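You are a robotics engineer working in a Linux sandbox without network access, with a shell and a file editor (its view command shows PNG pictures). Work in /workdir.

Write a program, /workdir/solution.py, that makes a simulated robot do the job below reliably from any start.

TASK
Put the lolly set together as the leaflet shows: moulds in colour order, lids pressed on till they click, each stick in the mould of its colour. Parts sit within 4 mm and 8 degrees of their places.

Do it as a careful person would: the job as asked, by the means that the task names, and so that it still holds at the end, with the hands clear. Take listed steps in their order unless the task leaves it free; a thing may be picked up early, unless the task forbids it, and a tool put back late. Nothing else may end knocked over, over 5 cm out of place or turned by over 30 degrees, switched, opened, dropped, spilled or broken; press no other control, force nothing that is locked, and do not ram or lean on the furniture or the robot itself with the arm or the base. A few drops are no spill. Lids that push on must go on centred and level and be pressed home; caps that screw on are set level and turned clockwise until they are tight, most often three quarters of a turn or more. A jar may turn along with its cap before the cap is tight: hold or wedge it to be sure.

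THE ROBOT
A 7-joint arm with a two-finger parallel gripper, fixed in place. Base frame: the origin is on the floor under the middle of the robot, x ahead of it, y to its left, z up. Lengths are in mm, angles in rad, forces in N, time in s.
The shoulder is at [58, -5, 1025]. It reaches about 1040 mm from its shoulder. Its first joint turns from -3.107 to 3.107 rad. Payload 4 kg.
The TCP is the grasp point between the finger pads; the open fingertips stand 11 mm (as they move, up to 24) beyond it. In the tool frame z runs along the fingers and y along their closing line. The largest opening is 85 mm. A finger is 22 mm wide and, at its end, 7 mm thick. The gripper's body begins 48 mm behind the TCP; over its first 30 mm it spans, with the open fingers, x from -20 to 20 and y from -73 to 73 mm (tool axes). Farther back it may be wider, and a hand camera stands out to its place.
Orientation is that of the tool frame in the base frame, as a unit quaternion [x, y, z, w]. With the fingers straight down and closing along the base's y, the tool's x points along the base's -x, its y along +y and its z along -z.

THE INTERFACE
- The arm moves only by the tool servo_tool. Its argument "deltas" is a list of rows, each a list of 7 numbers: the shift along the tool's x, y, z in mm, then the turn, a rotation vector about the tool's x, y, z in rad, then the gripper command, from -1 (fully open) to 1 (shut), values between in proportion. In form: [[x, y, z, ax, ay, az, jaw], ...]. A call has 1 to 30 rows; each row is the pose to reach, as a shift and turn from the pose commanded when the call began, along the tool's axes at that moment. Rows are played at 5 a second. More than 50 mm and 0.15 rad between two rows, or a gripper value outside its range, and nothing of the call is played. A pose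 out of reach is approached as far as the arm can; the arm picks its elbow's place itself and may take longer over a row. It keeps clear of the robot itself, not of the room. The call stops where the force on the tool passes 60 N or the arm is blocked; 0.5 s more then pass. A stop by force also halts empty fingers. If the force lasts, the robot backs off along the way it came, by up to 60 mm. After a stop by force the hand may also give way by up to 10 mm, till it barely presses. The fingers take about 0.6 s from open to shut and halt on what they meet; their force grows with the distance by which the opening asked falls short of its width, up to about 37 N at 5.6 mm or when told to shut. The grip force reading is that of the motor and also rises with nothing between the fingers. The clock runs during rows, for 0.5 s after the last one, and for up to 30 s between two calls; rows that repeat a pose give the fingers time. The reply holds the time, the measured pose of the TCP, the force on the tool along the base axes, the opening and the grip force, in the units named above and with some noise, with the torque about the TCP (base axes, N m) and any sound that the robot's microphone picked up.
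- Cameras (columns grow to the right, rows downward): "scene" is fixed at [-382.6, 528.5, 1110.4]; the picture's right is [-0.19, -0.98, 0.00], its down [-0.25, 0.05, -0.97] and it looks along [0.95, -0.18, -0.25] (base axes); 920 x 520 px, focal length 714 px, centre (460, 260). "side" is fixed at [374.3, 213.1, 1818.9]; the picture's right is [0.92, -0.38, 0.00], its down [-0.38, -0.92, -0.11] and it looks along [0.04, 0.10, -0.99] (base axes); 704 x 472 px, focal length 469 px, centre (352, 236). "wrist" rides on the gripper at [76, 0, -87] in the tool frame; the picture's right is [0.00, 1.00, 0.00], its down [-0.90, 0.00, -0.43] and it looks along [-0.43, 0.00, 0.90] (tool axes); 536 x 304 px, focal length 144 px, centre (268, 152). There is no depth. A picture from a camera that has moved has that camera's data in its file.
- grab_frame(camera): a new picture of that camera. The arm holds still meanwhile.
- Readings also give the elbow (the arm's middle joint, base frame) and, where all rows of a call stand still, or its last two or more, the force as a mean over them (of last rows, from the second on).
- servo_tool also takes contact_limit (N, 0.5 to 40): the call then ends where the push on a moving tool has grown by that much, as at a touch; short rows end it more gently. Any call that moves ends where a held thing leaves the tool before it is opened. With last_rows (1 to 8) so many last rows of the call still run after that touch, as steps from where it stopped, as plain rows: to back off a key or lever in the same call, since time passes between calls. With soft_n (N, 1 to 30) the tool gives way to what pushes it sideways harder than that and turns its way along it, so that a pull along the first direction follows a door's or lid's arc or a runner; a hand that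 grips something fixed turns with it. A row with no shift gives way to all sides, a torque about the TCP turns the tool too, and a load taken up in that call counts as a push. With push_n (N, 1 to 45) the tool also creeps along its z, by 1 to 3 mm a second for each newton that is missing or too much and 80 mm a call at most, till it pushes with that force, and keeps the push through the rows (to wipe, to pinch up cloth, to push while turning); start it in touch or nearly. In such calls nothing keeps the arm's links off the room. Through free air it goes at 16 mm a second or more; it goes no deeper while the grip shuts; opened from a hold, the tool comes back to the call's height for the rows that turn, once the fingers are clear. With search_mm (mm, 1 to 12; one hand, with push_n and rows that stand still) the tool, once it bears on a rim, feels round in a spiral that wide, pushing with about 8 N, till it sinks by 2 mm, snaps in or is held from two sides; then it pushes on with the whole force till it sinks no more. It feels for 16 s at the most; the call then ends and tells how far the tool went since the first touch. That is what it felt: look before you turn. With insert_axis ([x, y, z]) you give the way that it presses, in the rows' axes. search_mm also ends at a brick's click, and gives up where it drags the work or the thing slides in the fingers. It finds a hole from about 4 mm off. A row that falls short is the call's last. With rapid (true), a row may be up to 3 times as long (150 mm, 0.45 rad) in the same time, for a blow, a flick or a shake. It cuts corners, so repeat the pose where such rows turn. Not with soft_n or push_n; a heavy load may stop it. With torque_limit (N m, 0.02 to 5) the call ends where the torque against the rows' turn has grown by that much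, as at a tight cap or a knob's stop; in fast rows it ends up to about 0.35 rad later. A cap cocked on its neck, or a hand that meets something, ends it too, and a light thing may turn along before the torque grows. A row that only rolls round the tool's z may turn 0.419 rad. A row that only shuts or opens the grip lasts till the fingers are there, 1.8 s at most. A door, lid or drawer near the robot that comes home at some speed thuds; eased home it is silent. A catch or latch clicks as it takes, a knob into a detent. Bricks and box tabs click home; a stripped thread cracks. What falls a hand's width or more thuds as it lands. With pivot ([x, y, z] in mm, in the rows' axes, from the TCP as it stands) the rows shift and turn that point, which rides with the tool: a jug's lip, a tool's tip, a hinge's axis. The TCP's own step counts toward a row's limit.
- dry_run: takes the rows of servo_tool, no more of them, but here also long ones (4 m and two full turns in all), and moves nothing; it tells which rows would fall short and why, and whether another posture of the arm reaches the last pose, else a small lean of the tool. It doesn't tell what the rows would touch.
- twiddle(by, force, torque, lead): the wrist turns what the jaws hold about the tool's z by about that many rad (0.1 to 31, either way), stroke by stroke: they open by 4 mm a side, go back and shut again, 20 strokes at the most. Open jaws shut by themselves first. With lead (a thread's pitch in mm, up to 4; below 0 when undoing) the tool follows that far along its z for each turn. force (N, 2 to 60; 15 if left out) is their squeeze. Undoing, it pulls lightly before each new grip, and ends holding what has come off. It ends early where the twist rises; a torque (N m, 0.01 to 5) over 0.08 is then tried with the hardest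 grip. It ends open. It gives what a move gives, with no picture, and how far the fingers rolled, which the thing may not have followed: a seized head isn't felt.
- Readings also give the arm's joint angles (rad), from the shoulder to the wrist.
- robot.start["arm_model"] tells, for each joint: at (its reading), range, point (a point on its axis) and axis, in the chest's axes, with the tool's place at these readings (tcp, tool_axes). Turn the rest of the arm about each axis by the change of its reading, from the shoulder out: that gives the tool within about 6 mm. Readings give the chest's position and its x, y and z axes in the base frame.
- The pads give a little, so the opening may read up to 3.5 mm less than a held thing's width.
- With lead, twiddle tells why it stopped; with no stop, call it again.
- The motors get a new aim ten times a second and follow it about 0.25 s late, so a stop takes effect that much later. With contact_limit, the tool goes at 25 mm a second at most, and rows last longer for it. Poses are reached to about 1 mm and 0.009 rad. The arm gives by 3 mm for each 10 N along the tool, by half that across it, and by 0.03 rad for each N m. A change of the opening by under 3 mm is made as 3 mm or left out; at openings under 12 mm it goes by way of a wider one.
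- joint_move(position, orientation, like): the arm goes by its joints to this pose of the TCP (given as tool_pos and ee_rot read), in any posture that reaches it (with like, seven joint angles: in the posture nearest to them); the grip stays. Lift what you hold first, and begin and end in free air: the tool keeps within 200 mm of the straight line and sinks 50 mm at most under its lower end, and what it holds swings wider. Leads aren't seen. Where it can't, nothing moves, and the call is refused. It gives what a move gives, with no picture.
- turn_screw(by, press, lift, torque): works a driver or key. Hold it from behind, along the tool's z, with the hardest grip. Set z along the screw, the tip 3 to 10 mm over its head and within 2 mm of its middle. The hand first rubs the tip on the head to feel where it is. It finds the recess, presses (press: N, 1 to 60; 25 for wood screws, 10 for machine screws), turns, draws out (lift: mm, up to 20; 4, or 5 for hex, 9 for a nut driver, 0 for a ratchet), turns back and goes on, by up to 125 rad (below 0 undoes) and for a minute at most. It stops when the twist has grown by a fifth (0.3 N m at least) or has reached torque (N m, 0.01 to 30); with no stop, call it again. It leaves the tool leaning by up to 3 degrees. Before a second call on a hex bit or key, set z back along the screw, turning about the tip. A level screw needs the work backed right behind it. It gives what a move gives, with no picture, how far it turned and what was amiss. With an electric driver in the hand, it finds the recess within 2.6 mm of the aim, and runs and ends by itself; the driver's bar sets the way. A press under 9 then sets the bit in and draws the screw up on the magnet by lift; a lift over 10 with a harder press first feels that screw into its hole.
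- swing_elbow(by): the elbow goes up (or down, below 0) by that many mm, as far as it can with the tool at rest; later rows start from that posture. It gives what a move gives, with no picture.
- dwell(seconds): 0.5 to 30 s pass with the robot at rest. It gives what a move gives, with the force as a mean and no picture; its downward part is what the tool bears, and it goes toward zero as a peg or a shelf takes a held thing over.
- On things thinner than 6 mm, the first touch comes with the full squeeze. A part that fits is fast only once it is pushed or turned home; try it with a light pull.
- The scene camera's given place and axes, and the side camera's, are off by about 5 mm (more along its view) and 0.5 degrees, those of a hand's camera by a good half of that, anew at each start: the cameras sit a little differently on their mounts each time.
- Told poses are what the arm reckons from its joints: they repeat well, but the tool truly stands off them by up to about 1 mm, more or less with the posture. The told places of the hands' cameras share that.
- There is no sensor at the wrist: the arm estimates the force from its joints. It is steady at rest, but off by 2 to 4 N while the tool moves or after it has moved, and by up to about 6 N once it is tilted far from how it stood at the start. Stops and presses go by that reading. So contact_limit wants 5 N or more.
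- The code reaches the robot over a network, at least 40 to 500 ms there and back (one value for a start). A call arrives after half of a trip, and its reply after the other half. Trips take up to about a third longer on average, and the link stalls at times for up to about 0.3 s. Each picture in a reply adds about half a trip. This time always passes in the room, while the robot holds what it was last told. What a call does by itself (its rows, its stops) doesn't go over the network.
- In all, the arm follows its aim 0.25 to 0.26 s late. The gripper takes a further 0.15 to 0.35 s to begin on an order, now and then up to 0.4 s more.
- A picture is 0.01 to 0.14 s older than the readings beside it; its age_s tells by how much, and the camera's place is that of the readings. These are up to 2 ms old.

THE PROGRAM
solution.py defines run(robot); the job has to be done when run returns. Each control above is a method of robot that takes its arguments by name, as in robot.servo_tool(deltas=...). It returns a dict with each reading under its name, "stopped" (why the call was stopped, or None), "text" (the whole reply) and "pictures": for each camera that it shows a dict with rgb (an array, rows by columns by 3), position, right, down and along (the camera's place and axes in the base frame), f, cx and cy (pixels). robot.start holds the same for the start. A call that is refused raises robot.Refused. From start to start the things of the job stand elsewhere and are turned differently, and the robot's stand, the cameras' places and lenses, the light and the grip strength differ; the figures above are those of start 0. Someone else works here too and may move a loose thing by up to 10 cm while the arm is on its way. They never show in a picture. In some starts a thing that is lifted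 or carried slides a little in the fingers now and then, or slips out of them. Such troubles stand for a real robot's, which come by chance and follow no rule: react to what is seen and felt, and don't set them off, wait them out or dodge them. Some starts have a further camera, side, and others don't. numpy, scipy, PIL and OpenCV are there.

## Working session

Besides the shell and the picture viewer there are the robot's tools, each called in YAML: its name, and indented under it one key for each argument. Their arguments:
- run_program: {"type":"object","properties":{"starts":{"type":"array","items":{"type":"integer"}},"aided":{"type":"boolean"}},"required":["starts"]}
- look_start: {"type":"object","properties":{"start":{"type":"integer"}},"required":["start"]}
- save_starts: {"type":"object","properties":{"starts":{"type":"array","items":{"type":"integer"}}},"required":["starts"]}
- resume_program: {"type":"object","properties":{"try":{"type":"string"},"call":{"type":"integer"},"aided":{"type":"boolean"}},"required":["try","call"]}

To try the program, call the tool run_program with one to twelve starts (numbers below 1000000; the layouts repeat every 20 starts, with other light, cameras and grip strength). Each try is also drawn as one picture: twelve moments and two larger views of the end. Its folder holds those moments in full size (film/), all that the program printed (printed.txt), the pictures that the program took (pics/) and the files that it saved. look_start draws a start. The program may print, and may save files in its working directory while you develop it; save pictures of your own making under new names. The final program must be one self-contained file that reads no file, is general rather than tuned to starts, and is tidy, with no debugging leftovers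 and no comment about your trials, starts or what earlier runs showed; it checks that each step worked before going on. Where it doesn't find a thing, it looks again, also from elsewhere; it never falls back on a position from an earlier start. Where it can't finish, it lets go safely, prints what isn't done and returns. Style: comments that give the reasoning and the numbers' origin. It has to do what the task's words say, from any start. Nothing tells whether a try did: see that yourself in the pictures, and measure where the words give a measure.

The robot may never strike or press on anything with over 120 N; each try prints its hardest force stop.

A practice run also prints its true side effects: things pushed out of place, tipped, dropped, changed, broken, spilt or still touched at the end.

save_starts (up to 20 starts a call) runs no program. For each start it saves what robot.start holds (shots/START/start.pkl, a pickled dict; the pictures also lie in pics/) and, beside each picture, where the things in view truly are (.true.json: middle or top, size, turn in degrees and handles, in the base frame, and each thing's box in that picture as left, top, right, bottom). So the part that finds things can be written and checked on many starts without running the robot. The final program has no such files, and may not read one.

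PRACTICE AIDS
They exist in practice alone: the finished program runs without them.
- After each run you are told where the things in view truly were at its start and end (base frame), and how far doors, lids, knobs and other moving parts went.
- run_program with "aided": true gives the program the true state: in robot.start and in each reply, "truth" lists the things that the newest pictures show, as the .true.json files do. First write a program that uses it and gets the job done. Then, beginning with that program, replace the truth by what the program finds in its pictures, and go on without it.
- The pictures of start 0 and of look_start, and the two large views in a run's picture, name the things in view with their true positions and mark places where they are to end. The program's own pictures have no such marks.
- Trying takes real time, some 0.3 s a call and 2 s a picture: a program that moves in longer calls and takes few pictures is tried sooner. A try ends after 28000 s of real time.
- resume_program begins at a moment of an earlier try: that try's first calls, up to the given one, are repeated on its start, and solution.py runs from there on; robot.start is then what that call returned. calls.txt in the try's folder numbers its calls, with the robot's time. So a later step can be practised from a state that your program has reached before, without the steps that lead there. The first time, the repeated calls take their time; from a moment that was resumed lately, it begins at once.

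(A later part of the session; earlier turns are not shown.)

```bash
cd /workdir && cat src/c_vision.py src/d_arm.py
```

```text
# ----------------------------------------------------------------------------
# Pictures of the hand camera, and matching shapes to them
# ----------------------------------------------------------------------------

# Left to right in the leaflet, with the rack's dark badge at the front.
COLOURS = ("red", "orange", "yellow", "green", "blue")
# Hue range (degrees) and least saturation. Wood has hue 33 and saturation 0.3 to 0.5.
HUES = {"red": (-20, 15, 0.42), "orange": (15, 38, 0.58), "yellow": (41, 68, 0.36),
        "green": (80, 150, 0.28), "blue": (200, 235, 0.36)}
GREY, WOOD, HAND = 5, 6, 7


def white_balance(rgb):
    """Gains that make the many near-grey things of the room grey."""
    pixels, gain = rgb[::2, ::2].reshape(-1, 3).astype(float), np.ones(3)
    pixels = pixels[(pixels.max(1) > 80) & (pixels.max(1) < 245)]
    for limit in (0.25, 0.15, 0.1, 0.07):
        now = pixels * gain
        mean = pixels[np.ptp(now, axis=1) < limit * now.max(1)].mean(0)
        gain = mean.mean() / mean
    return gain


def camera_pose(picture):
    return pose(np.array([picture[axis] for axis in ("right", "down", "along")]).T, picture["position"])


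class View:
    """One picture, each pixel labelled. `mount` is the camera's pose on the tool,
    and `load` are the bodies of what the hand holds."""

    def __init__(self, picture, gain, tool, width, mount, load):
        self.tool = tool
        self.focal, self.centre = picture["f"], np.array([picture["cx"], picture["cy"]]) - 0.5
        rgb = (picture["rgb"] * gain).astype(np.float32)
        self.size = np.array(rgb.shape[1::-1])
        self.whiteness = np.log(rgb.min(2) + 10)
        smooth = cv2.GaussianBlur(rgb, (0, 0), 0.6)
        # Brightness, red against green, yellow against blue.
        self.tones = smooth @ np.array([[0.58, 0.71, 0.41], [0.58, -0.71, 0.41], [0.58, 0, -0.82]], np.float32)
        hue, saturation, value = cv2.split(cv2.cvtColor(smooth / 255, cv2.COLOR_RGB2HSV))
        hue = (hue + 30) % 360 - 30
        self.label = np.full(hue.shape, GREY, np.uint8)
        self.label[(hue > 15) & (hue < 50) & (saturation > 0.17)] = WOOD
        for index, colour in enumerate(COLOURS):
            low, high, least = HUES[colour]
            self.label[(hue >= low) & (hue < high) & (saturation > least) & (value * saturation > 0.06)] = index
        self.fingers = hand_solids(round(width * 2) / 2)[:7]  # the rest is behind the camera
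        self.hand = self.fingers + load
        self.set_mount(mount)

    def set_mount(self, mount):
        self.eye = self.tool @ mount
        self.back = inverse(self.eye)
        covered = np.zeros(self.label.shape, np.uint8)
        for solid in self.hand:
            outline = self.pixels(carry(self.tool, solid.corners))
            cv2.fillConvexPoly(covered, cv2.convexHull(np.round(outline).astype(np.int32)), 1)
        covered = cv2.dilate(covered, np.ones((5, 5))) > 0
        self.framed = np.pad(np.where(covered, np.uint8(HAND), self.label), 1, constant_values=HAND)

    def project(self, local):
        return local[..., :2] / np.maximum(local[..., 2:], 5.0) * self.focal + self.centre

    def pixels(self, points):
        return self.project(carry(self.back, points))

    def labels(self, points):
        """The label at each point's pixel; HAND where the hand or the frame hides it."""
        uv = np.clip(np.round(self.pixels(points)), -1, self.size).astype(np.int32) + 1
        return self.framed[uv[..., 1], uv[..., 0]]

    def on_plane(self, uv, height):
        """Where the pixels' sight lines meet a level plane."""
        rays = np.c_[(np.asarray(uv) - self.centre) / self.focal, np.ones(len(uv))] @ self.eye[:3, :3].T
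        return self.eye[:3, 3] + rays * ((height - self.eye[2, 3]) / np.minimum(rays[:, 2:], -1e-3))


def sample(image, uv, how=cv2.INTER_LINEAR):
    return cv2.remap(image, uv.astype(np.float32), None, how, borderMode=cv2.BORDER_REPLICATE)


def hidden(eye, points, bodies):
    """Which points are behind any of the (pose, solids) bodies."""
    result = np.zeros(len(points), bool)
    if not len(points):
        return result
    middle = points.mean(0)
    spread, ray = norm(points - middle, axis=1).max(), middle - eye
    for place, solids in bodies:
        back = inverse(place)
        for solid in solids:
            centre = carry(place, solid.middle) - eye
            nearest = ray * np.clip(centre @ ray / (ray @ ray), 0, 1)
            if norm(centre - nearest) < solid.radius + spread:
                result |= solid.hides(carry(back, eye), carry(back, points))
    return result


def find_edges(shape, label, view, place, others, reach):
    """For each edge point in sight, the likeliest edge across it within `reach` pixels.
    Returns the points, their image normals, the edges' pixels, strengths and weights."""
    eye = view.eye[:3, 3]
    sight = carry(inverse(place), eye) - shape.points
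    sight /= norm(sight, axis=1)[:, None]
    one, two = (sight * shape.face1).sum(1), (sight * shape.face2).sum(1)
    outline = one * two < 0
    index = np.flatnonzero(outline | (shape.crease & (np.minimum(one, two) > 0.15)))
    local = view.back @ place
    uv = view.project(carry(local, shape.points[index]))
    keep = ((uv > 3) & (uv < view.size - 4)).all(1) & (carry(local, shape.points[index])[:, 2] > 25)
    keep &= ~hidden(eye, carry(place, shape.points[index]),
                    [(place, shape.solids), (view.tool, view.hand), *others])
    index, uv = index[keep], uv[keep]
    if len(index) < 3:
        return None
    along = view.project(carry(local, shape.points[index] + shape.along[index])) - uv
    scale = np.maximum(norm(along, axis=1), 1e-6)
    along /= scale[:, None]
    normal = along[:, ::-1] * [1, -1]
    normal *= np.where(((uv - view.project(carry(local, shape.inside[index]))) * normal).sum(1) < 0, -1, 1)[:, None]

    steps = np.arange(-np.ceil(reach) - 2, np.ceil(reach) + 2.1, 0.5)
    line = uv[:, None] + normal[:, None] * steps[:, None]
    profile = sum(sample(view.tones, line + along[:, None] * side) for side in (-1, 0, 1)) / 3
    slope = profile[:, 2:] - profile[:, :-2]
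    coloured, mark = label < GREY, shape.mark[index, None]
    # Shadows and highlights hug a coloured thing's outline, so go mostly by colour there.
    strength = norm(slope * [0.4 if coloured else 1, 1.5, 1.5], axis=2)
    strength = np.where(mark, np.maximum(slope[..., 0], 0), strength)
    own = (sample(view.label, line, cv2.INTER_NEAREST) == label).astype(float)
    inner = (own[:, :-6] + own[:, 1:-5]) / 2
    outer = (own[:, 6:] + own[:, 5:-1]) / 2
    gate = 0.2 + 0.8 * inner * (np.where(mark, 1, 1 - outer) if coloured else 1)
    left, middle, right = strength[:, 1:-3], strength[:, 2:-2], strength[:, 3:-1]
    steps = steps[3:-3]
    merit = np.where((middle >= left) & (middle > right), np.sqrt(middle) * gate, 0) * np.exp(-(steps / reach) ** 2)
    best = np.arange(len(index)), merit.argmax(1)
    bend = np.minimum(left[best] - 2 * middle[best] + right[best], -1e-6)
    offset = steps[best[1]] + 0.25 * np.clip((left[best] - right[best]) / bend, -1, 1)
    # Grain gives slopes up to about 4 grey levels a pixel; 14 is a plain edge.
    firm = np.clip((middle[best] - 4) / 10, 0, 1) * gate[best] * (merit[best] > 0)
    return shape.points[index], normal, uv + normal * offset[:, None], firm, np.minimum(scale, 1.0)


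class Fit:
    """Moves a shape until its edges lie on those of the pictures.

    `place(x, view)` gives the shape's pose for the numbers x, which start at 0 and
    are expected within `spread`. `support` is the share of edges that were met.
    """

    def __init__(self, shape, label, views, place, spread, others=(), reaches=(4, 3, 2, 1.5, 1.2)):
        spread = np.array(spread, float)
        self.x, self.support, self.seen, self.sigma = np.zeros(len(spread)), 0.0, 0.0, spread
        for reach in reaches:
            found = [(v, find_edges(shape, label, v, place(self.x, v), others, reach)) for v in views]
            found = [(v, edges) for v, edges in found if edges]
            if not found:
                return
            firm, weight = (np.concatenate([edges[k] for _, edges in found]) for k in (3, 4))

            def misses(x):
                return np.concatenate([
                    ((v.project(carry(v.back @ place(x, v), points)) - target) * normal).sum(1)
                    for v, (points, normal, target, _, _) in found])

            miss = misses(self.x)
            slopes = np.array([(misses(self.x + step) - miss) * 100 for step in np.diag(spread / 100)]).T
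            move = np.zeros(len(spread))
            for width in (reach, reach / 2, reach / 3):
                # Neighbouring points err together, so each counts as good to 0.7 pixel only.
                trust = firm * weight / (1 + ((miss + slopes @ move) / width) ** 2) ** 2 / 0.7 ** 2
                normal_matrix = slopes.T @ (slopes * trust[:, None]) + np.eye(len(spread))
                move = -np.linalg.solve(normal_matrix, slopes.T @ (trust * miss) + self.x / spread)
            self.x = self.x + move * spread
            self.miss = miss + slopes @ move
            self.seen = weight.sum()
            self.support = (firm * weight * np.exp(-(self.miss / 0.8) ** 2)).sum() / self.seen
            self.sigma = np.sqrt(np.diag(np.linalg.inv(normal_matrix))) * spread


def fit_pose(shape, label, views, start, spread, others=(), reaches=(4, 3, 2, 1.5, 1.2)):
    """Fit a thing at rest. `spread` is (sideways, height, tilt, yaw), in the base's axes."""
    def place(x, _=None):
        return shift(*start[:3, 3]) @ nudge(x) @ pose(start[:3, :3])

    side, height, tilt, yaw = spread
    fit = Fit(shape, label, views, place, (side, side, height, tilt, tilt, yaw), others, reaches)
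    fit.pose = place(fit.x)
    return fit


# ----------------------------------------------------------------------------
# The arm
# ----------------------------------------------------------------------------

class Trouble(Exception):
    """A step did not go as planned; the caller looks again and tries anew."""


class Kinematics:
    """The arm with its elbow up, which is how it likes to stand."""

    def __init__(self, start):
        model = start["arm_model"]
        points = np.array(model["point"], float)
        self.shoulder = np.array(start["chest position"]) + [*points[0, :2], points[1, 2]]
        self.upper = norm(points[3] - points[1])
        self.fore = norm(points[5] - points[3])
        self.hand = norm(np.array(model["tcp"]) - points[5])

    def bearing(self, pos):
        return np.arctan2(pos[..., 1] - self.shoulder[1], pos[..., 0] - self.shoulder[0])

    def around(self, bearing, radius, z):
        return np.array([self.shoulder[0] + radius * np.cos(bearing),
                         self.shoulder[1] + radius * np.sin(bearing), z])

    def stance(self, pos, lean):
        """The hand at pos, leaning outward, with the camera on its far side."""
        bearing = self.bearing(pos)
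        return hand_pose(pos, bearing + np.pi, np.array([np.sin(bearing), -np.cos(bearing), 0]) * lean)

    def posture(self, tools):
        """Length left to stretch, bend of the wrist and its roll, for one pose or many."""
        fingers = tools[..., :3, 2]
        wrist = tools[..., :3, 3] - self.hand * fingers - self.shoulder
        span, level = norm(wrist, axis=-1), norm(wrist[..., :2], axis=-1)
        at_wrist = np.arccos(np.clip(
            (self.fore ** 2 + span ** 2 - self.upper ** 2) / (2 * self.fore * span), -1, 1))
        slope = np.arctan2(wrist[..., 2], level) - at_wrist
        forearm = np.stack([wrist[..., 0] / level * np.cos(slope),
                            wrist[..., 1] / level * np.cos(slope), np.sin(slope)], -1)
        bend = np.arccos(np.clip((forearm * fingers).sum(-1), -1, 1))
        hinge = np.cross(fingers, forearm)
        roll = -np.arctan2((hinge * tools[..., :3, 0]).sum(-1), (hinge * tools[..., :3, 1]).sum(-1))
        return self.upper + self.fore - span, bend, roll

    def reaches(self, tools, spare=12.0):
        """The wrist bends to 2.04 rad and rolls to 3.05; keep off both, off the
        straight wrist, and off the tightly folded elbow."""
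        slack, bend, roll = self.posture(tools)
        return (slack > spare) & (slack < 420) & (bend > 0.4) & (bend < 1.95) & (abs(roll) < 2.75)


def jaw_command(width):
    """Opening against command, as the gripper's own readings give it."""
    return float(np.interp(width, [0, 8.3, 17.3, 30.1, 41.9, 64.0, 85.1],
                           [1, 0.8, 0.6, 0.3, 0, -0.5, -1]))


def between(start, end, step=35.0, angle=0.13):
    """Even steps from start (left out) to end; the rows' limits are 50 mm and 0.15 rad."""
    delta = inverse(start) @ end
    six = np.r_[delta[:3, 3], rotvec(delta)]
    count = int(max(norm(six[:3]) / step, norm(six[3:]) / angle) - 1e-6) + 1
    return [start @ nudge(six * k / count) for k in range(1, count + 1)]


class Arm:
    """Absolute moves on top of servo_tool, whose rows count from the commanded pose.
    `at` is the measured pose and `aim` the best guess at the commanded one."""

    def __init__(self, robot):
        self.robot = robot
        self.kin = Kinematics(robot.start)
        self.heard = ""
        self.take(robot.start)
        self.aim = self.at.copy()
        self.jaw = jaw_command(self.width)

    def take(self, reply):
        self.reply = reply
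        self.at = pose(Rotation.from_quat(reply["ee_rot"]).as_matrix(), reply["tool_pos"])
        self.width = reply["gripper_width"]
        self.force = np.array(reply.get("mean force", reply["force"]), float)
        self.listen(reply)

    def listen(self, reply):
        self.heard += "".join(line for line in reply.get("text", "").splitlines() if line.startswith("heard"))

    def play(self, poses, **options):
        """Run through the poses; returns why the arm stopped early, or None."""
        poses = list(poses)
        while poses:
            back, rows = inverse(self.aim), []
            for target in poses[:30]:
                step = back @ target
                if rows and norm(rotvec(step)) > 2.8:  # a rotation vector flips at pi
                    break
                rows.append([*step[:3, 3], *rotvec(step), self.jaw])
            self.take(self.robot.servo_tool(deltas=np.array(rows).tolist(), **options))
            line, poses = [self.aim] + poses[:len(rows)], poses[len(rows):]
            why = self.reply["stopped"] or ("out of reach" if "out of reach" in self.reply["text"] else None)
            if why:
                self.aim = self.stop_on(line) if "row's line" in why else self.at.copy()
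                return why
            self.aim = line[-1]
        return None

    def stop_on(self, line):
        """After a touch the commanded pose lies on the rows' line, beside the tool."""
        fine = [p for a, b in zip(line, line[1:]) for p in between(a, b, 0.2, 0.01)]
        return min(fine, key=lambda p: norm(p[:3, 3] - self.at[:3, 3]))

    def fly(self, poses):
        """A move through free air, at whose end the arm stands still."""
        why = self.play(poses + poses[-1:])
        if why:
            raise Trouble(f"the arm stopped on its way: {why}")
        # Friction leaves the tool about 0.4 mm off its aim at random. What is left
        # over after several moves is an error in the guess, and is taken out of it.
        off = inverse(self.aim) @ self.at
        share = 0.3 if norm(off[:3, 3]) < 2 and norm(rotvec(off)) < 0.015 else 1.0
        self.aim = self.aim @ nudge(np.r_[off[:3, 3], rotvec(off)] * share)

    def line(self, target, step=25.0):
        self.fly(between(self.aim, target, step))

    def feel(self, target, step=4.0, limit=6.0):
        """Toward the target until something pushes back; tells whether it did."""
        why = self.play(between(self.aim, target, step), contact_limit=limit)
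        if why and "force" not in why:
            raise Trouble(f"the arm stopped: {why}")
        return bool(why)

    def set_jaw(self, width):
        self.jaw = jaw_command(width)
        self.play([self.aim])

    def path(self, start, end, height):
        """Up to that height, across and down. The hand turns the way round that the last
        joint allows, and is drawn in wherever the arm would be overstretched."""
        kin = self.kin
        (head0, lean0), (head1, lean1) = heading_and_lean(start), heading_and_lean(end)
        roll0, roll1 = kin.posture(start)[2], kin.posture(end)[2]
        if abs(roll0) > 2.75:  # near its ends only the joint itself tells which end it is
            joint = self.reply["joint angles"][6]
            roll0 = joint + wrap(roll0 - joint)
        rough = roll1 - roll0 + wrap(kin.bearing(end[:3, 3]) - kin.bearing(start[:3, 3]))
        swing = rough + wrap(head1 - head0 - rough)
        begin, finish = (np.r_[p[:2, 3], height] for p in (start, end))
        count = int(max(norm(finish - begin) / 35, np.hypot(swing, norm(lean1 - lean0)) / 0.13)) + 1
        across = [hand_pose(begin * (1 - s) + finish * s, head0 + swing * s, lean0 * (1 - s) + lean1 * s)
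                  for s in np.arange(count + 1) / count]
        poses = [start]
        for here in between(start, across[0], 25) + across[1:] + between(across[-1], end, 25)[:-1]:
            for _ in range(80):
                slack, bend, _ = kin.posture(here)
                if slack > 8 and bend < 1.97 and slack < 440:
                    break
                bearing = kin.bearing(here[:3, 3])
                here = shift(*np.array([np.cos(bearing), np.sin(bearing), 0]) * (3 if slack >= 440 else -3)) @ here
            poses += between(poses[-1], here, 45.0, 0.145)
        return poses[1:] + between(poses[-1], end, 45.0, 0.145)
```

```bash
cd /workdir && cat src/e_find.py
```

```text
# ----------------------------------------------------------------------------
# Finding things from several pictures, with no idea yet of where they are
# ----------------------------------------------------------------------------

class Thing:
    def __init__(self, name, shape, label=GREY, place=None):
        self.name, self.shape, self.label, self.pose = name, shape, label, place
        self.hole = None  # the hole of the rack, once the part is home there

    def distance(self, points):
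        return self.shape.distance(carry(inverse(self.pose), points))

    def corners(self):
        return carry(self.pose, self.shape.corners)


def first(pair):
    return pair[0]


def largest_patch(mask):
    patches = ndimage.label(mask)[0]
    return mask & (patches == np.bincount(patches.ravel(), mask.ravel()).argmax())


def bodies(things):
    return [(thing.pose, thing.shape.solids) for thing in things]


def intrudes(shape, place, others):
    """Whether a thing at that place would be inside another, so that the find is false.
    Rack, holder and block have holes for their own kind of part."""
    points = carry(place, shape.skin)
    for other in others:
        if shape is LID and other.shape is RACK:
            gaps = RACK.hull.distance(carry(inverse(other.pose), points))
        elif other.shape in (MOULD, STICK) or shape is LID:
            gaps = other.distance(points)
        else:
            continue
        if (gaps < -2.5).mean() > 0.08:
            return True
    return False


def table_height(views, kin, bearing, top):
    """The level plane on which the pictures agree best about what is wood."""
    turns, radii = np.meshgrid(bearing + np.linspace(-0.9, 0.9, 120), np.linspace(300, 900, 80))
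    scores = {}
    for z in np.arange(top - 600, top - 120, 4.0):
        labels = [v.labels(kin.around(turns, radii, z + 0 * radii).transpose(1, 2, 0)) for v in views]
        pairs = [((a == WOOD) & (b != HAND), (b == WOOD) & (a != HAND)) for a, b in zip(labels, labels[1:])]
        scores[z] = sum((a & b).sum() for a, b in pairs) / (sum((a | b).sum() for a, b in pairs) + 100)
    return max(scores, key=scores.get)


class Plan:
    """The table as seen from straight above, pieced together from the pictures."""

    STEP = 2.5

    def __init__(self, views, area):
        self.views = views
        spans = [np.arange(area[:, k].min(), area[:, k].max(), self.STEP) for k in (0, 1)]
        self.xy = np.stack(np.meshgrid(*spans, indexing="ij"), -1)

    def level(self, z):
        return np.dstack([self.xy, np.full(self.xy.shape[:2], z)])

    def blend(self, z, feature):
        """The mean of feature(view, points) at that height; nearer pictures count more."""
        points, total, weights = self.level(z), 0, 0
        for view in self.views:
            weight = (view.labels(points) != HAND) * (300 / norm(points - view.eye[:3, 3], axis=2)) ** 3
            total, weights = total + weight * feature(view, points), weights + weight
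        return total / (weights + 1e-4)

    def wood(self, z):
        """From 1 on bare wood to -1 off it; 0 where no picture shows the place."""
        return self.blend(z, lambda view, points: 2.0 * (view.labels(points) == WOOD) - 1)

    def edges(self, z):
        """Edges as complex numbers at twice their normal's angle, so that dark-to-light
        and light-to-dark add up (the rack is shiny) while grain and clutter cancel."""
        def feature(view, points):
            along_x, along_y = np.gradient(sample(view.tones, view.pixels(points)), axis=(0, 1))
            slope = along_x + 1j * along_y
            return (slope ** 2).sum(2) / ((abs(slope) ** 2).sum(2) + 6.0 ** 2)
        return ndimage.gaussian_filter(self.blend(z, feature), 0.8)

    def matches(self, image, points, weights, yaws, z, count=1, apart=20.0, spin=0):
        """The best (score, pose) of a pattern of weighted points, turned and shifted."""
        size = [fft.next_fast_len(n + int(abs(points).max() * 1.5 / self.STEP)) for n in image.shape]
        spectrum = fft.fft2(image.astype(np.complex64), size)
        best, best_yaw = np.full(image.shape, -np.inf), np.zeros(image.shape)
        for yaw in yaws:
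            cells = np.round(points[:, :2] @ turn(0, 0, yaw)[:2, :2].T / self.STEP).astype(int)
            kernel = np.zeros(size, np.complex64)
            np.add.at(kernel, tuple(cells.T), weights * np.exp(1j * spin * yaw))
            score = fft.ifft2(spectrum * fft.fft2(kernel).conj()).real[:image.shape[0], :image.shape[1]]
            best_yaw[score > best] = yaw
            best = np.maximum(best, score)
        found = []
        for _ in range(count):
            cell = np.unravel_index(best.argmax(), best.shape)
            found.append((best[cell], flat_pose(*self.xy[cell], z, best_yaw[cell])))
            best[norm(self.xy - self.xy[cell], axis=2) < apart] = -np.inf
        return found

    def outline(self, shape, z, count=1, apart=20.0):
        """Places where the edges of the shape's top show, its origin being at height z."""
        top = shape.points[:, 2].max()
        upper = shape.points[:, 2] > top - 0.1
        weights = -(shape.along[upper] @ [1, 1j, 0]) ** 2 / upper.sum()
        return self.matches(self.edges(z + top), shape.points[upper], weights,
                            np.arange(0, np.pi, 0.045), z, count, apart, spin=2)

    def patch(self, image, solid, rim, yaws, z, count=1, apart=20.0):
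        """Places where the image is higher under the solid than on a rim around it."""
        span = np.arange(-solid.radius - rim, solid.radius + rim, self.STEP / 2)
        points = np.stack(np.meshgrid(span, span, [0.0]), -1).reshape(-1, 3) + solid.middle
        gap = solid.distance(points)
        inner, outer = (gap < 0) & (gap > -4 * rim), (gap > 1) & (gap < rim)
        keep = inner | outer
        weights = inner / inner.sum() - outer / outer.sum()
        return self.matches(image, points[keep], weights[keep], yaws, z, count, apart)


def nearest_views(views, place, count=4):
    """The closest pictures that have this place in frame."""
    showing = [v for v in views if v.labels(place[:3, 3]) != HAND]
    return sorted(showing, key=lambda v: norm(v.eye[:3, 3] - place[:3, 3]))[:count]


def best_fit(shape, label, views, guesses, others):
    """Fits each guess with all six freedoms, and polishes the one that meets most edges."""
    near = nearest_views(views, guesses[0])
    fits = [fit_pose(shape, label, near, guess, (6, 5, 0.12, 0.15), others, (4, 3, 2)) for guess in guesses]
    best = max(fits, key=lambda fit: fit.support)
    return fit_pose(shape, label, near, best.pose, (3, 3, 0.06, 0.06), others, (2, 1.5, 1.2))


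def find_leaflet(plan, wood, table, toward):
    """Its lower edge is the one straight line of that length with wood before it and
    beside it, and none behind it. It faces the robot, give or take 0.8 rad."""
    x, y = (a.ravel() for a in np.meshgrid(np.arange(-232, 233, 2.0), np.arange(-21, 44, 2.0)))
    sheet, front = (abs(x) < 210) & (y > 0), (abs(x) < 210) & (y < 0)
    sides = (abs(x) > 212) & (y < 20)
    weights = 0.35 * front / front.sum() + 0.2 * sides / sides.sum() - 0.45 * sheet / sheet.sum()
    return plan.matches(wood, np.c_[x, y], weights, toward - np.pi / 2 + np.arange(-0.8, 0.8, 0.025), table)[0]


def find_lids(plan, table, allowed, others, wanted):
    """Lids are small patches whiter than their surroundings. Each is then fitted lying
    flat, resting askew on a mat's edge, and as it may land after a fall."""
    white = plan.blend(table + 19, lambda view, points: sample(view.whiteness, view.pixels(points)))
    around = plan.level(table + 19)
    off_limits = ~allowed(around) | (white < 1)
    for thing in others:
        if thing.shape is HOLDER:
            off_limits |= thing.distance(around) < 4
    white = np.where(off_limits, 0, white - np.median(white[~off_limits]))
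    askew = [turn(0.3 * np.cos(a), 0.3 * np.sin(a), 0) for a in np.arange(6) * np.pi / 3]
    fits = []
    for score, place in plan.patch(white, LID.solids[0], 7, np.arange(0, np.pi, 0.13), table + 13, 16, 24.0):
        if score < 0.1 or len(fits) >= wanted + 2:
            break
        if any(thing.distance(place[:3, 3] + 5 * UP) < 8 for thing in others if thing.shape is not MAT):
            continue
        guesses = [raised(place, 2), raised(place, -6)] + [place @ lean for lean in askew]
        fit = best_fit(LID, GREY, plan.views, guesses, bodies(others))
        if fit.support < 0.6:
            fallen = [raised(place, 5) @ turn(0, side * np.pi / 2, 0) for side in (1, -1)]
            fallen += [raised(place, up) @ turn(0, np.pi, 0) for up in (2, -6)]
            fit = max(fit, best_fit(LID, GREY, plan.views, fallen, bodies(others)), key=lambda f: f.support)
        new = all(norm(fit.pose[:3, 3] - known.pose[:3, 3]) > 18 for known in fits)
        if fit.support > 0.4 and new and not intrudes(LID, fit.pose, others):
            fits.append(fit)
    return sorted(fits, key=lambda fit: -fit.support)[:wanted]


class Silhouette:
    """The blots of one colour that lie on some points, to judge poses by."""

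    def __init__(self, views, label, points, radius, others):
        self.windows = []
        middle = points.mean(0)
        for view in views:
            uv = np.round(view.pixels(points)[view.labels(points) == label]).astype(int)
            if not len(uv):
                continue
            frame = view.pixels(middle + box(*[both(radius)] * 3))
            low, high = (np.clip(corner, 0, view.size).astype(int) for corner in (frame.min(0), frame.max(0) + 1))
            window = np.s_[low[1]:high[1], low[0]:high[0]]
            labels = view.framed[1:-1, 1:-1]
            blots = ndimage.label(labels == label)[0]
            blot = np.isin(blots[window], blots[uv[:, 1], uv[:, 0]])
            # The hand hides the part; the rack or a part of another colour does so half of the time.
            screen = (labels[window] < GREY).astype(np.uint8)
            for other in others:
                if other.shape is RACK:
                    outline = view.pixels(other.corners()) - low
                    cv2.fillConvexPoly(screen, cv2.convexHull(outline.astype(np.int32)), 1)
            counted = np.select([labels[window] == HAND, (screen > 0) & ~blot], [0, 0.4], 1)
            if blot.any():
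                self.windows.append((view, low, blot, blot.sum(), counted))

    def overlap(self, shape, place):
        """Intersection over union, as a mean over the pictures."""
        total = 0.0
        for view, corner, blot, area, counted in self.windows:
            drawn, local = np.zeros(blot.shape, np.uint8), view.back @ place
            for solid in shape.solids:
                outline = (view.project(carry(local, solid.corners)) - corner) * 8
                cv2.fillConvexPoly(drawn, cv2.convexHull(outline.astype(np.int32)), 1, shift=3)
            common = np.count_nonzero(drawn & blot)
            total += common / (counted[drawn > 0].sum() + area - common)
        return total / max(len(self.windows), 2)


class ColourSpace:
    """For each small cell above the table, how many pictures show it in each colour."""

    def __init__(self, plan, table, allowed):
        self.views, self.table = plan.views, table
        self.points = np.stack([plan.level(z)[::2, ::2] for z in table + np.arange(3, 170, 5)], 2)
        self.hits = np.zeros((len(COLOURS), *self.points.shape[:3]), np.uint8)
        self.misses = np.zeros(self.points.shape[:3], np.uint8)
        for view in plan.views:
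            labels = view.labels(self.points)
            self.misses += (labels == GREY) | (labels == WOOD)
            self.hits += labels == np.arange(len(COLOURS))[:, None, None, None]
        self.allowed = allowed(self.points)

    def find(self, part, others):
        """The fit of the mould or stick, or None."""
        hits = self.hits[part.label]
        clusters = ndimage.label((hits >= 2) & (hits > 2 * self.misses) & self.allowed)[0]
        fits = []
        for index in np.argsort(-np.bincount(clusters.ravel(), hits.ravel())[1:])[:4]:
            cloud = self.points[clusters == index + 1]
            for other in others:
                if other.label == part.label:
                    cloud = cloud[other.distance(cloud) > 12]
            guesses = self.guesses(part, cloud, others) if len(cloud) >= 12 else []
            top = max(map(first, guesses), default=0)
            if top > 0.45:
                close = [place for score, place in guesses if score > top - 0.1]
                fit = best_fit(part.shape, part.label, self.views, close, bodies(others))
                if not intrudes(part.shape, fit.pose, others):
                    fits.append((top + fit.support, fit))
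        return max(fits, key=first, default=(0, None))[1]

    def guesses(self, part, cloud, others):
        """Tries the part standing, upside down, lying and aslant, in many turns each.
        Each round moves the guesses in finer steps and drops the worse half."""
        shape, middle = part.shape, cloud.mean(0)
        blots = Silhouette(nearest_views(self.views, shift(*middle), 5), part.label, cloud, 70, others)
        longest = np.linalg.svd(cloud - middle, full_matrices=False)[2][0]
        slant = turn(0, 0, np.arctan2(longest[1], longest[0])) @ turn(0, np.arccos(longest[2]), 0)

        def scored(place):
            # Things don't sink into the table, and seldom rest on more than a mat.
            gap = carry(place, shape.corners)[:, 2].min() - self.table
            return blots.overlap(shape, place) - 0.06 * (gap > 16) - 0.03 * max(-gap - 4, 0), place

        pool = []
        for angle in np.arange(12) * np.pi / 12:
            spin, over = turn(0, 0, angle), turn(0, np.pi, 0)
            lying = [spin @ spin @ turn(*axis * np.pi / 2) for axis in np.eye(3)[:2]]
            for way in [spin, over @ spin, slant @ spin, slant @ over @ spin] + lying:
                place = shift(*middle) @ way @ shift(*-shape.solids[0].middle)
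                rest = raised(place, self.table + 4 - carry(place, shape.corners)[:, 2].min())
                pool.append(max(scored(place), scored(rest), key=first))
        for step, keep in ((8, 40), (4, 18), (2, 8)):
            pool = sorted(pool, key=first, reverse=True)[:keep]
            if pool[0][0] < 0.5 - step / 25:  # the wrong size altogether
                return []
            for move in np.vstack([np.eye(4), -np.eye(4)] * 2) * [step, step, step, step / 40]:
                swing = shift(*middle) @ flat_pose(*move) @ shift(*-middle)
                pool = [max(guess, scored(swing @ guess[1]), key=first) for guess in pool]
        return pool
```

```bash
cd /workdir && cat src/f_scene.py
```

```text
# ----------------------------------------------------------------------------
# What stands where
# ----------------------------------------------------------------------------

def settled(place):
    """A fit that is within 5 degrees of upright is taken to stand flat."""
    return flat_pose(*place[:3, 3], yaw_of(place)) if tilt_of(place) < 0.09 else place


def facing(place, like):
    """Things that look alike both ways round are taken the way that is nearer to `like`."""
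    return place if place[:3, 0] @ like[:3, 0] > 0 else place @ HALF_TURN


class Scene:
    """Everything on the table, as the hand camera has seen it."""

    def __init__(self, robot, arm):
        self.robot, self.arm, self.kin = robot, arm, arm.kin
        picture = robot.start["pictures"]["wrist"]
        self.gain = white_balance(picture["rgb"])
        self.told = inverse(arm.at) @ camera_pose(picture)
        self.mount = self.told
        self.rack = Thing("rack", RACK)
        self.moulds = [Thing(f"{colour} mould", MOULD, k) for k, colour in enumerate(COLOURS)]
        self.sticks = [Thing(f"{colour} stick", STICK, k) for k, colour in enumerate(COLOURS)]
        self.lids = [Thing("lid", LID) for _ in COLOURS]
        self.fixtures, self.slots = [], []
        self.held, self.in_hand = None, None  # the part in the hand, and its pose in the tool frame
        self.bearing = self.kin.bearing(arm.at[:3, 3])

    def parts(self):
        return self.moulds + self.sticks + self.lids

    def things(self, *skip):
        """All that has a known place, but for what the hand holds."""
        return [thing for thing in self.fixtures + [self.rack] + self.parts()
                if thing.pose is not None and thing is not self.held and thing not in skip]

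    def seat(self, shape, index):
        """Where a part of that shape belongs at that hole."""
        return self.rack.pose @ shift(PITCH * (index - 2), 0, KINDS[shape].seat)

    def seated(self, shape, index):
        """The part of that shape which is home at that hole, or None."""
        return next((part for part in self.parts() if part.shape is shape and part.hole == index), None)

    def load(self):
        return [Solid(carry(self.in_hand, s.corners)) for s in self.held.shape.solids] if self.held else []

    def move_rack(self, place):
        for part in self.parts():
            if part.hole is not None:
                part.pose = place @ inverse(self.rack.pose) @ part.pose
        self.rack.pose = place

    def look(self):
        reply = self.robot.grab_frame(camera="wrist")
        self.arm.listen(reply)
        picture = reply["pictures"]["wrist"]
        # The picture's axes have more digits than the arm's quaternion.
        tool = pose(camera_pose(picture)[:3, :3] @ self.told[:3, :3].T, self.arm.at[:3, 3])
        return View(picture, self.gain, tool, self.arm.width, self.mount, self.load())

    def look_from(self, tool):
        """For places high above everything, so the way needs no check."""
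        self.arm.fly(self.arm.path(self.arm.aim, tool, max(self.arm.aim[2, 3], tool[2, 3])))
        return self.look()

    # --- the first look round

    def find_table(self):
        """Turns toward the middle of the wood, then gets its height from three pictures."""
        top = max(self.arm.at[2, 3], self.kin.shoulder[2] + 65)
        for attempt in range(10):
            view = self.look_from(self.kin.stance(self.kin.around(self.bearing, 450, top), 0.3))
            # Other furniture is wooden too, but farther off than the table's own patches lie apart.
            wood = ndimage.binary_opening(view.framed[1:-1, 1:-1] == WOOD)
            wood &= largest_patch(ndimage.binary_dilation(wood, iterations=20))
            wood = view.on_plane(np.argwhere(wood)[:, ::-1], top - 350)
            wood = wood[norm(wood[:, :2] - self.kin.shoulder[:2], axis=1) < 850]
            if len(wood) < 1500:  # no table this way; go on round, within the first joint's range
                self.bearing = wrap(self.bearing + 1.1) * 0.9
                continue
            off = np.percentile(wrap(self.kin.bearing(wood) - self.bearing), (2, 98)).mean()
            self.bearing += off
            if abs(off) < 0.1 + 0.03 * attempt:
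                break
        else:
            raise Trouble("no table in sight")
        self.arm.take(self.robot.swing_elbow(by=80))  # elbow fully up, as Kinematics reckons
        self.arm.aim = self.arm.at.copy()
        sides = [self.look_from(self.kin.stance(self.kin.around(self.bearing + side, 450, top), 0.3))
                 for side in (0.4, -0.4)]
        # The mats, 8 mm thick, pull the estimate up by about half of that.
        self.table = table_height([sides[0], view, sides[1]], self.kin, self.bearing, top) - 5
        self.area = self.kin.around(*np.meshgrid(self.bearing + np.linspace(-1.15, 1.15, 9), (300, 960)),
                                    np.zeros((2, 9))).reshape(3, -1).T

    def tour(self, skew=0.0):
        """Pictures from an inner and an outer arc, high enough to carry a part over all others."""
        stops = [(side, 420, 0.2) for side in (-0.75, 0, 0.75)]
        stops += [(side, 630, 0.42) for side in (0.7, 0.35, 0, -0.35, -0.7)]
        height = self.table + (280 if self.held else 245)
        return [self.look_from(self.kin.stance(self.kin.around(self.bearing + side + skew, radius, height), lean))
                for side, radius, lean in stops]

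    def circle(self, thing):
        """Pictures all round a thing. The hand leans differently in each, which is what
        tells how far along the fingers the camera sits."""
        bearing, views = self.kin.bearing(thing.pose[:3, 3]), []
        radius = np.clip(norm(thing.pose[:2, 3] - self.kin.shoulder[:2]), 380, 650)
        spot = self.kin.around(bearing, radius, self.table + (280 if self.held else 200))
        for heading, roll in ((-2.0, 0.4), (-0.7, -0.4), (0.7, 0.4), (2.0, -0.4)):
            level = hand_pose(spot, bearing + np.pi + heading)
            for lean in (roll, -roll, 0):
                tool = level @ shift(-15, 0, 70) @ turn(lean, 0, 0) @ shift(0, 0, -70)
                if self.kin.reaches(tool):
                    views.append(self.look_from(tool))
                    break
        return views

    def fit_rack(self, views, start, reaches, mount_spread=1e-3):
        """Fits the rack's place and, as far as asked, how the camera sits on the hand.
        That is off by some 3 mm and 0.005 rad from what is told."""
        def place(x, view):
            return view.eye @ inverse(nudge(x[4:])) @ view.back @ start @ flat_pose(*x[:4])

        spread = np.r_[4, 4, 4, 0.03, np.array([3, 3, 4, 0.006, 0.006, 0.006]) * mount_spread]
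        seated = [part for part in self.parts() if part.hole is not None]
        carried = [(start @ inverse(self.rack.pose) @ part.pose, part.shape.solids) for part in seated]
        fit = Fit(RACK, GREY, views, place, spread, carried, reaches)
        fit.pose = start @ flat_pose(*fit.x[:4])
        return fit

    def search_rack(self, views):
        guesses = Plan(views, self.area).outline(RACK, self.table + 33, 4, 35)
        return max((self.fit_rack(nearest_views(views, guess, 5), guess, (5, 4, 3, 2), 0.5) for _, guess in guesses),
                   key=lambda fit: fit.support)

    def calibrate(self, views):
        for reaches in ((5, 4, 3, 2), (2, 1.5, 1.2), (1.2, 1.2)):
            fit = self.fit_rack(views, self.rack.pose, reaches, 1.0)
            self.rack.pose, self.mount = fit.pose, self.mount @ nudge(fit.x[4:])
            for view in views:
                view.set_mount(self.mount)
        self.table = self.rack.pose[2, 3] - 33
        return fit.support

    def badge_side(self, views):
        """Above 0 if the dark badge, 60 x 8 mm on the base plate, is on the rack's -y side."""
        votes = []
        for side in (-1, 1):
            contrasts = []
            for view in views:
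                levels = []
                for spans in (((-24, 24),), ((-60, -38), (38, 60))):
                    xs = np.concatenate([np.linspace(*span, 12) for span in spans])
                    points = carry(self.rack.pose, [(x, side * y, -24.5) for x in xs for y in (33.5, 35, 36.5)])
                    seen = (view.labels(points) != HAND) & ~hidden(view.eye[:3, 3], points, bodies([self.rack]))
                    if seen.mean() > 0.8:
                        levels.append(np.median(sample(view.whiteness, view.pixels(points[None, seen]))))
                if len(levels) == 2:
                    contrasts.append(levels[1] - levels[0])
            votes.append(np.median(contrasts) if contrasts else 0.0)
        return votes[0] - votes[1]

    def find_fixtures(self, plan):
        wood = plan.wood(self.table + 4)
        score, place = find_leaflet(plan, wood, self.table, self.bearing)
        self.fixtures = [Thing("leaflet", LEAFLET, place=place)] * bool(score > 0.65)
        for thing in self.fixtures:
            wood[thing.distance(plan.level(self.table + 0.5)) < 1] = 0
        for score, place in plan.patch(-wood, MAT.solids[0], 16, np.arange(0, np.pi, 0.035), self.table, 2, 230):
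            if score > 0.9:
                fit = fit_pose(MAT, GREY, nearest_views(plan.views, place, 6), place, (4, 0.01, 1e-4, 0.03))
                self.fixtures.append(Thing("mat", MAT, place=fit.pose))
        self.fixtures += [Thing("holder", HOLDER, place=place)
                          for score, place in plan.outline(HOLDER, self.table) if score > 0.45]
        top = [plan.xy[largest_patch(wood > 0.5)]]
        top += [thing.corners()[:, :2] for thing in self.fixtures if thing.shape is MAT]
        outline = cv2.approxPolyDP(cv2.convexHull(np.vstack(top).astype(np.float32)), 5, True)
        self.rim = ConvexHull(outline[:, 0]).equations

    def off_table(self, points):
        """How far beyond the table's edge, below 0 on it."""
        return (points[..., :2] @ self.rim[:, :2].T + self.rim[:, 2]).max(-1)

    def allowed(self, points):
        """Where a part can be: on the table, and not in the leaflet with its coloured drawings."""
        result = self.off_table(points) < 45
        for thing in self.fixtures:
            if thing.shape is LEAFLET:
                result &= thing.distance(points) > 8
        return result

    def find_block(self):
        """The block lies along the row of upright sticks, which stand 47 mm apart in it."""
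        spots = np.array([s.pose[:3, 3] for s in self.sticks if s.pose is not None and tilt_of(s.pose) < 0.2])
        best = 2
        for a in spots:
            for b in spots:
                for index in range(5) if norm(b - a) > 40 else ():
                    block = flat_pose(*a[:2], self.table, np.arctan2(*(b - a)[1::-1])) @ shift(47 * (2 - index), 0, 0)
                    slots = [block @ shift(47 * k, 0, 60.5) for k in range(-2, 3)]
                    filled = sum(np.exp(-(norm(spots - slot[:3, 3], axis=1).min() / 6) ** 2) for slot in slots)
                    if filled > best:
                        best, found = filled, (block, slots)
        if best > 2:
            self.fixtures.append(Thing("block", BLOCK, place=found[0]))
            self.slots = found[1]

    def first_survey(self):
        self.find_table()
        for skew in (0, 0.15, -0.15):
            views = self.tour(skew)
            self.rack.pose = self.search_rack(views).pose
            views += self.circle(self.rack)
            support, badge = self.calibrate(views), self.badge_side(views)
            if support > 0.5 and abs(badge) > 0.2:
                break
        else:
            raise Trouble("the rack or its badge can't be made out")
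        if badge < 0:
            self.rack.pose = self.rack.pose @ HALF_TURN
        plan = Plan(views, self.area)
        self.find_fixtures(plan)
        self.find_parts(plan)
        self.find_block()
        self.find_parts(plan)
        self.look_closer([part for part in self.parts() if part.pose is not None and tilt_of(part.pose) > 0.6], views)

    # --- finding the parts, at first and whenever one has moved

    def fit_near(self, thing, views, guess, spread=(2, 1.5, 0.03, 0.05), reaches=(3, 2, 1.5)):
        return fit_pose(thing.shape, thing.label, nearest_views(views, guess) or views[-1:], guess, spread,
                        bodies(self.things(thing)), reaches)

    def confirm(self, part, views, guess):
        """The part's fit near the guess, if it is there."""
        fit = self.fit_near(part, views, guess)
        LOG('confirm', part.name, len(views), fit)
        return fit if fit.seen > 20 and fit.support > (0.5 if part.shape is LID else 0.38) else None

    def gone(self, thing, views):
        """True only if the pictures show its place well, and without it."""
        fit = self.fit_near(thing, views, thing.pose, reaches=(2, 1.5))
        LOG('gone', thing.name, len(views), fit)
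        return fit.seen > 30 and fit.support < 0.15

    def check(self, view, trusted=()):
        """Someone else works here too: all that the picture shows nearby must still be in place."""
        for thing in self.things(*self.fixtures, *trusted):
            if thing.hole is None and norm(thing.pose[:3, 3] - view.eye[:3, 3]) < 320 and self.gone(thing, [view]):
                raise Trouble(f"the {thing.name} has been moved")

    def find_parts(self, plan):
        """Returns the parts that had to be searched for and were found."""
        loose = [part for part in self.parts() if part.hole is None and part is not self.held]
        for part in loose:
            guesses = [part.pose] if part.pose is not None else []
            if part.shape is STICK:  # in a slot it faces along the block
                guesses = [slot for slot in self.slots if not guesses or norm((slot - guesses[0])[:3, 3]) < 25] + guesses
            fits = [fit for fit in (self.confirm(part, plan.views, guess) for guess in guesses) if fit]
            part.pose = settled(fits[0].pose) if fits else None
        lost = [part for part in loose if part.pose is None]
        space = ColourSpace(plan, self.table, self.allowed) if any(part.shape is not LID for part in lost) else None
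        for part in lost:
            fit = space.find(part, self.things()) if part.shape is not LID else None
            part.pose = settled(fit.pose) if fit and fit.support > 0.22 else None
        lids = [part for part in lost if part.shape is LID]
        if lids:
            for lid, fit in zip(lids, find_lids(plan, self.table, self.allowed, self.things(), len(lids))):
                lid.pose = settled(fit.pose)
        return [part for part in lost if part.pose is not None]

    def look_closer(self, parts, views):
        """From afar, a part that lies or leans is easily taken the wrong way round."""
        for part in parts[:3]:
            views = views + self.circle(part)
            part.pose = None
        if parts:
            self.find_parts(Plan(views, self.area))

    def survey(self, skew):
        """Looks round again, after something has moved or dropped."""
        views = self.tour(skew)
        fit = self.fit_rack(nearest_views(views, self.rack.pose, 5), self.rack.pose, (3, 2, 1.5))
        LOG('survey rack', '', len(views), fit)
        if fit.support < 0.45:
            fit = max(fit, self.search_rack(views), key=lambda f: f.support)
        self.move_rack(facing(fit.pose, self.rack.pose))
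        for part in self.parts():
            if part.hole is not None and self.gone(part, views):
                part.hole = None
        self.look_closer(self.find_parts(Plan(views, self.area)), views)

    def fit_in_hand(self, view):
        """Updates how the held part sits between the pads; tells whether it has slid.
        The pads fix three of its freedoms, and it can slide and swing in the other three."""
        bare = copy(view)
        bare.hand = view.fingers

        def attempt(start, spread, reaches):
            def place(x, _=None):
                return shift(0, 0, 10) @ nudge(x) @ shift(0, 0, -10) @ start

            fit = Fit(self.held.shape, self.held.label, [bare], lambda x, v: v.tool @ place(x), spread, (), reaches)
            fit.pose = place(fit.x)
            return fit

        steady = attempt(self.in_hand, (0.5, 0.3, 0.6, 0.008, 0.02, 0.012), (2.5, 1.5, 1.2))
        free = (5, 0.3, 5, 0.008, 0.2, 0.012)
        slid = attempt(self.in_hand, free, (5, 4, 3, 2, 1.5, 1.2))
        if max(steady.support, slid.support) < 0.5:
            for x, z, swing in product((-6, 0, 6), (0, 7, 14), (-0.5, -0.25, 0, 0.25, 0.5)):
                start = shift(x, 0, z + 10) @ turn(0, swing, 0) @ shift(0, 0, -10) @ self.in_hand
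                slid = max(slid, attempt(start, free, (5, 3, 2, 1.2)), key=lambda f: f.support * min(f.seen, 40))
        LOG('steady', self.held.name, 1, steady); LOG('slid', self.held.name, 1, slid)
        fit = slid if slid.support > steady.support + 0.08 else steady
        change = inverse(self.in_hand) @ fit.pose
        if fit.support > 0.3:
            self.in_hand = fit.pose
        return fit.support > 0.3 and (norm(change[:3, 3]) > 3 or norm(rotvec(change)) > 0.06)
```

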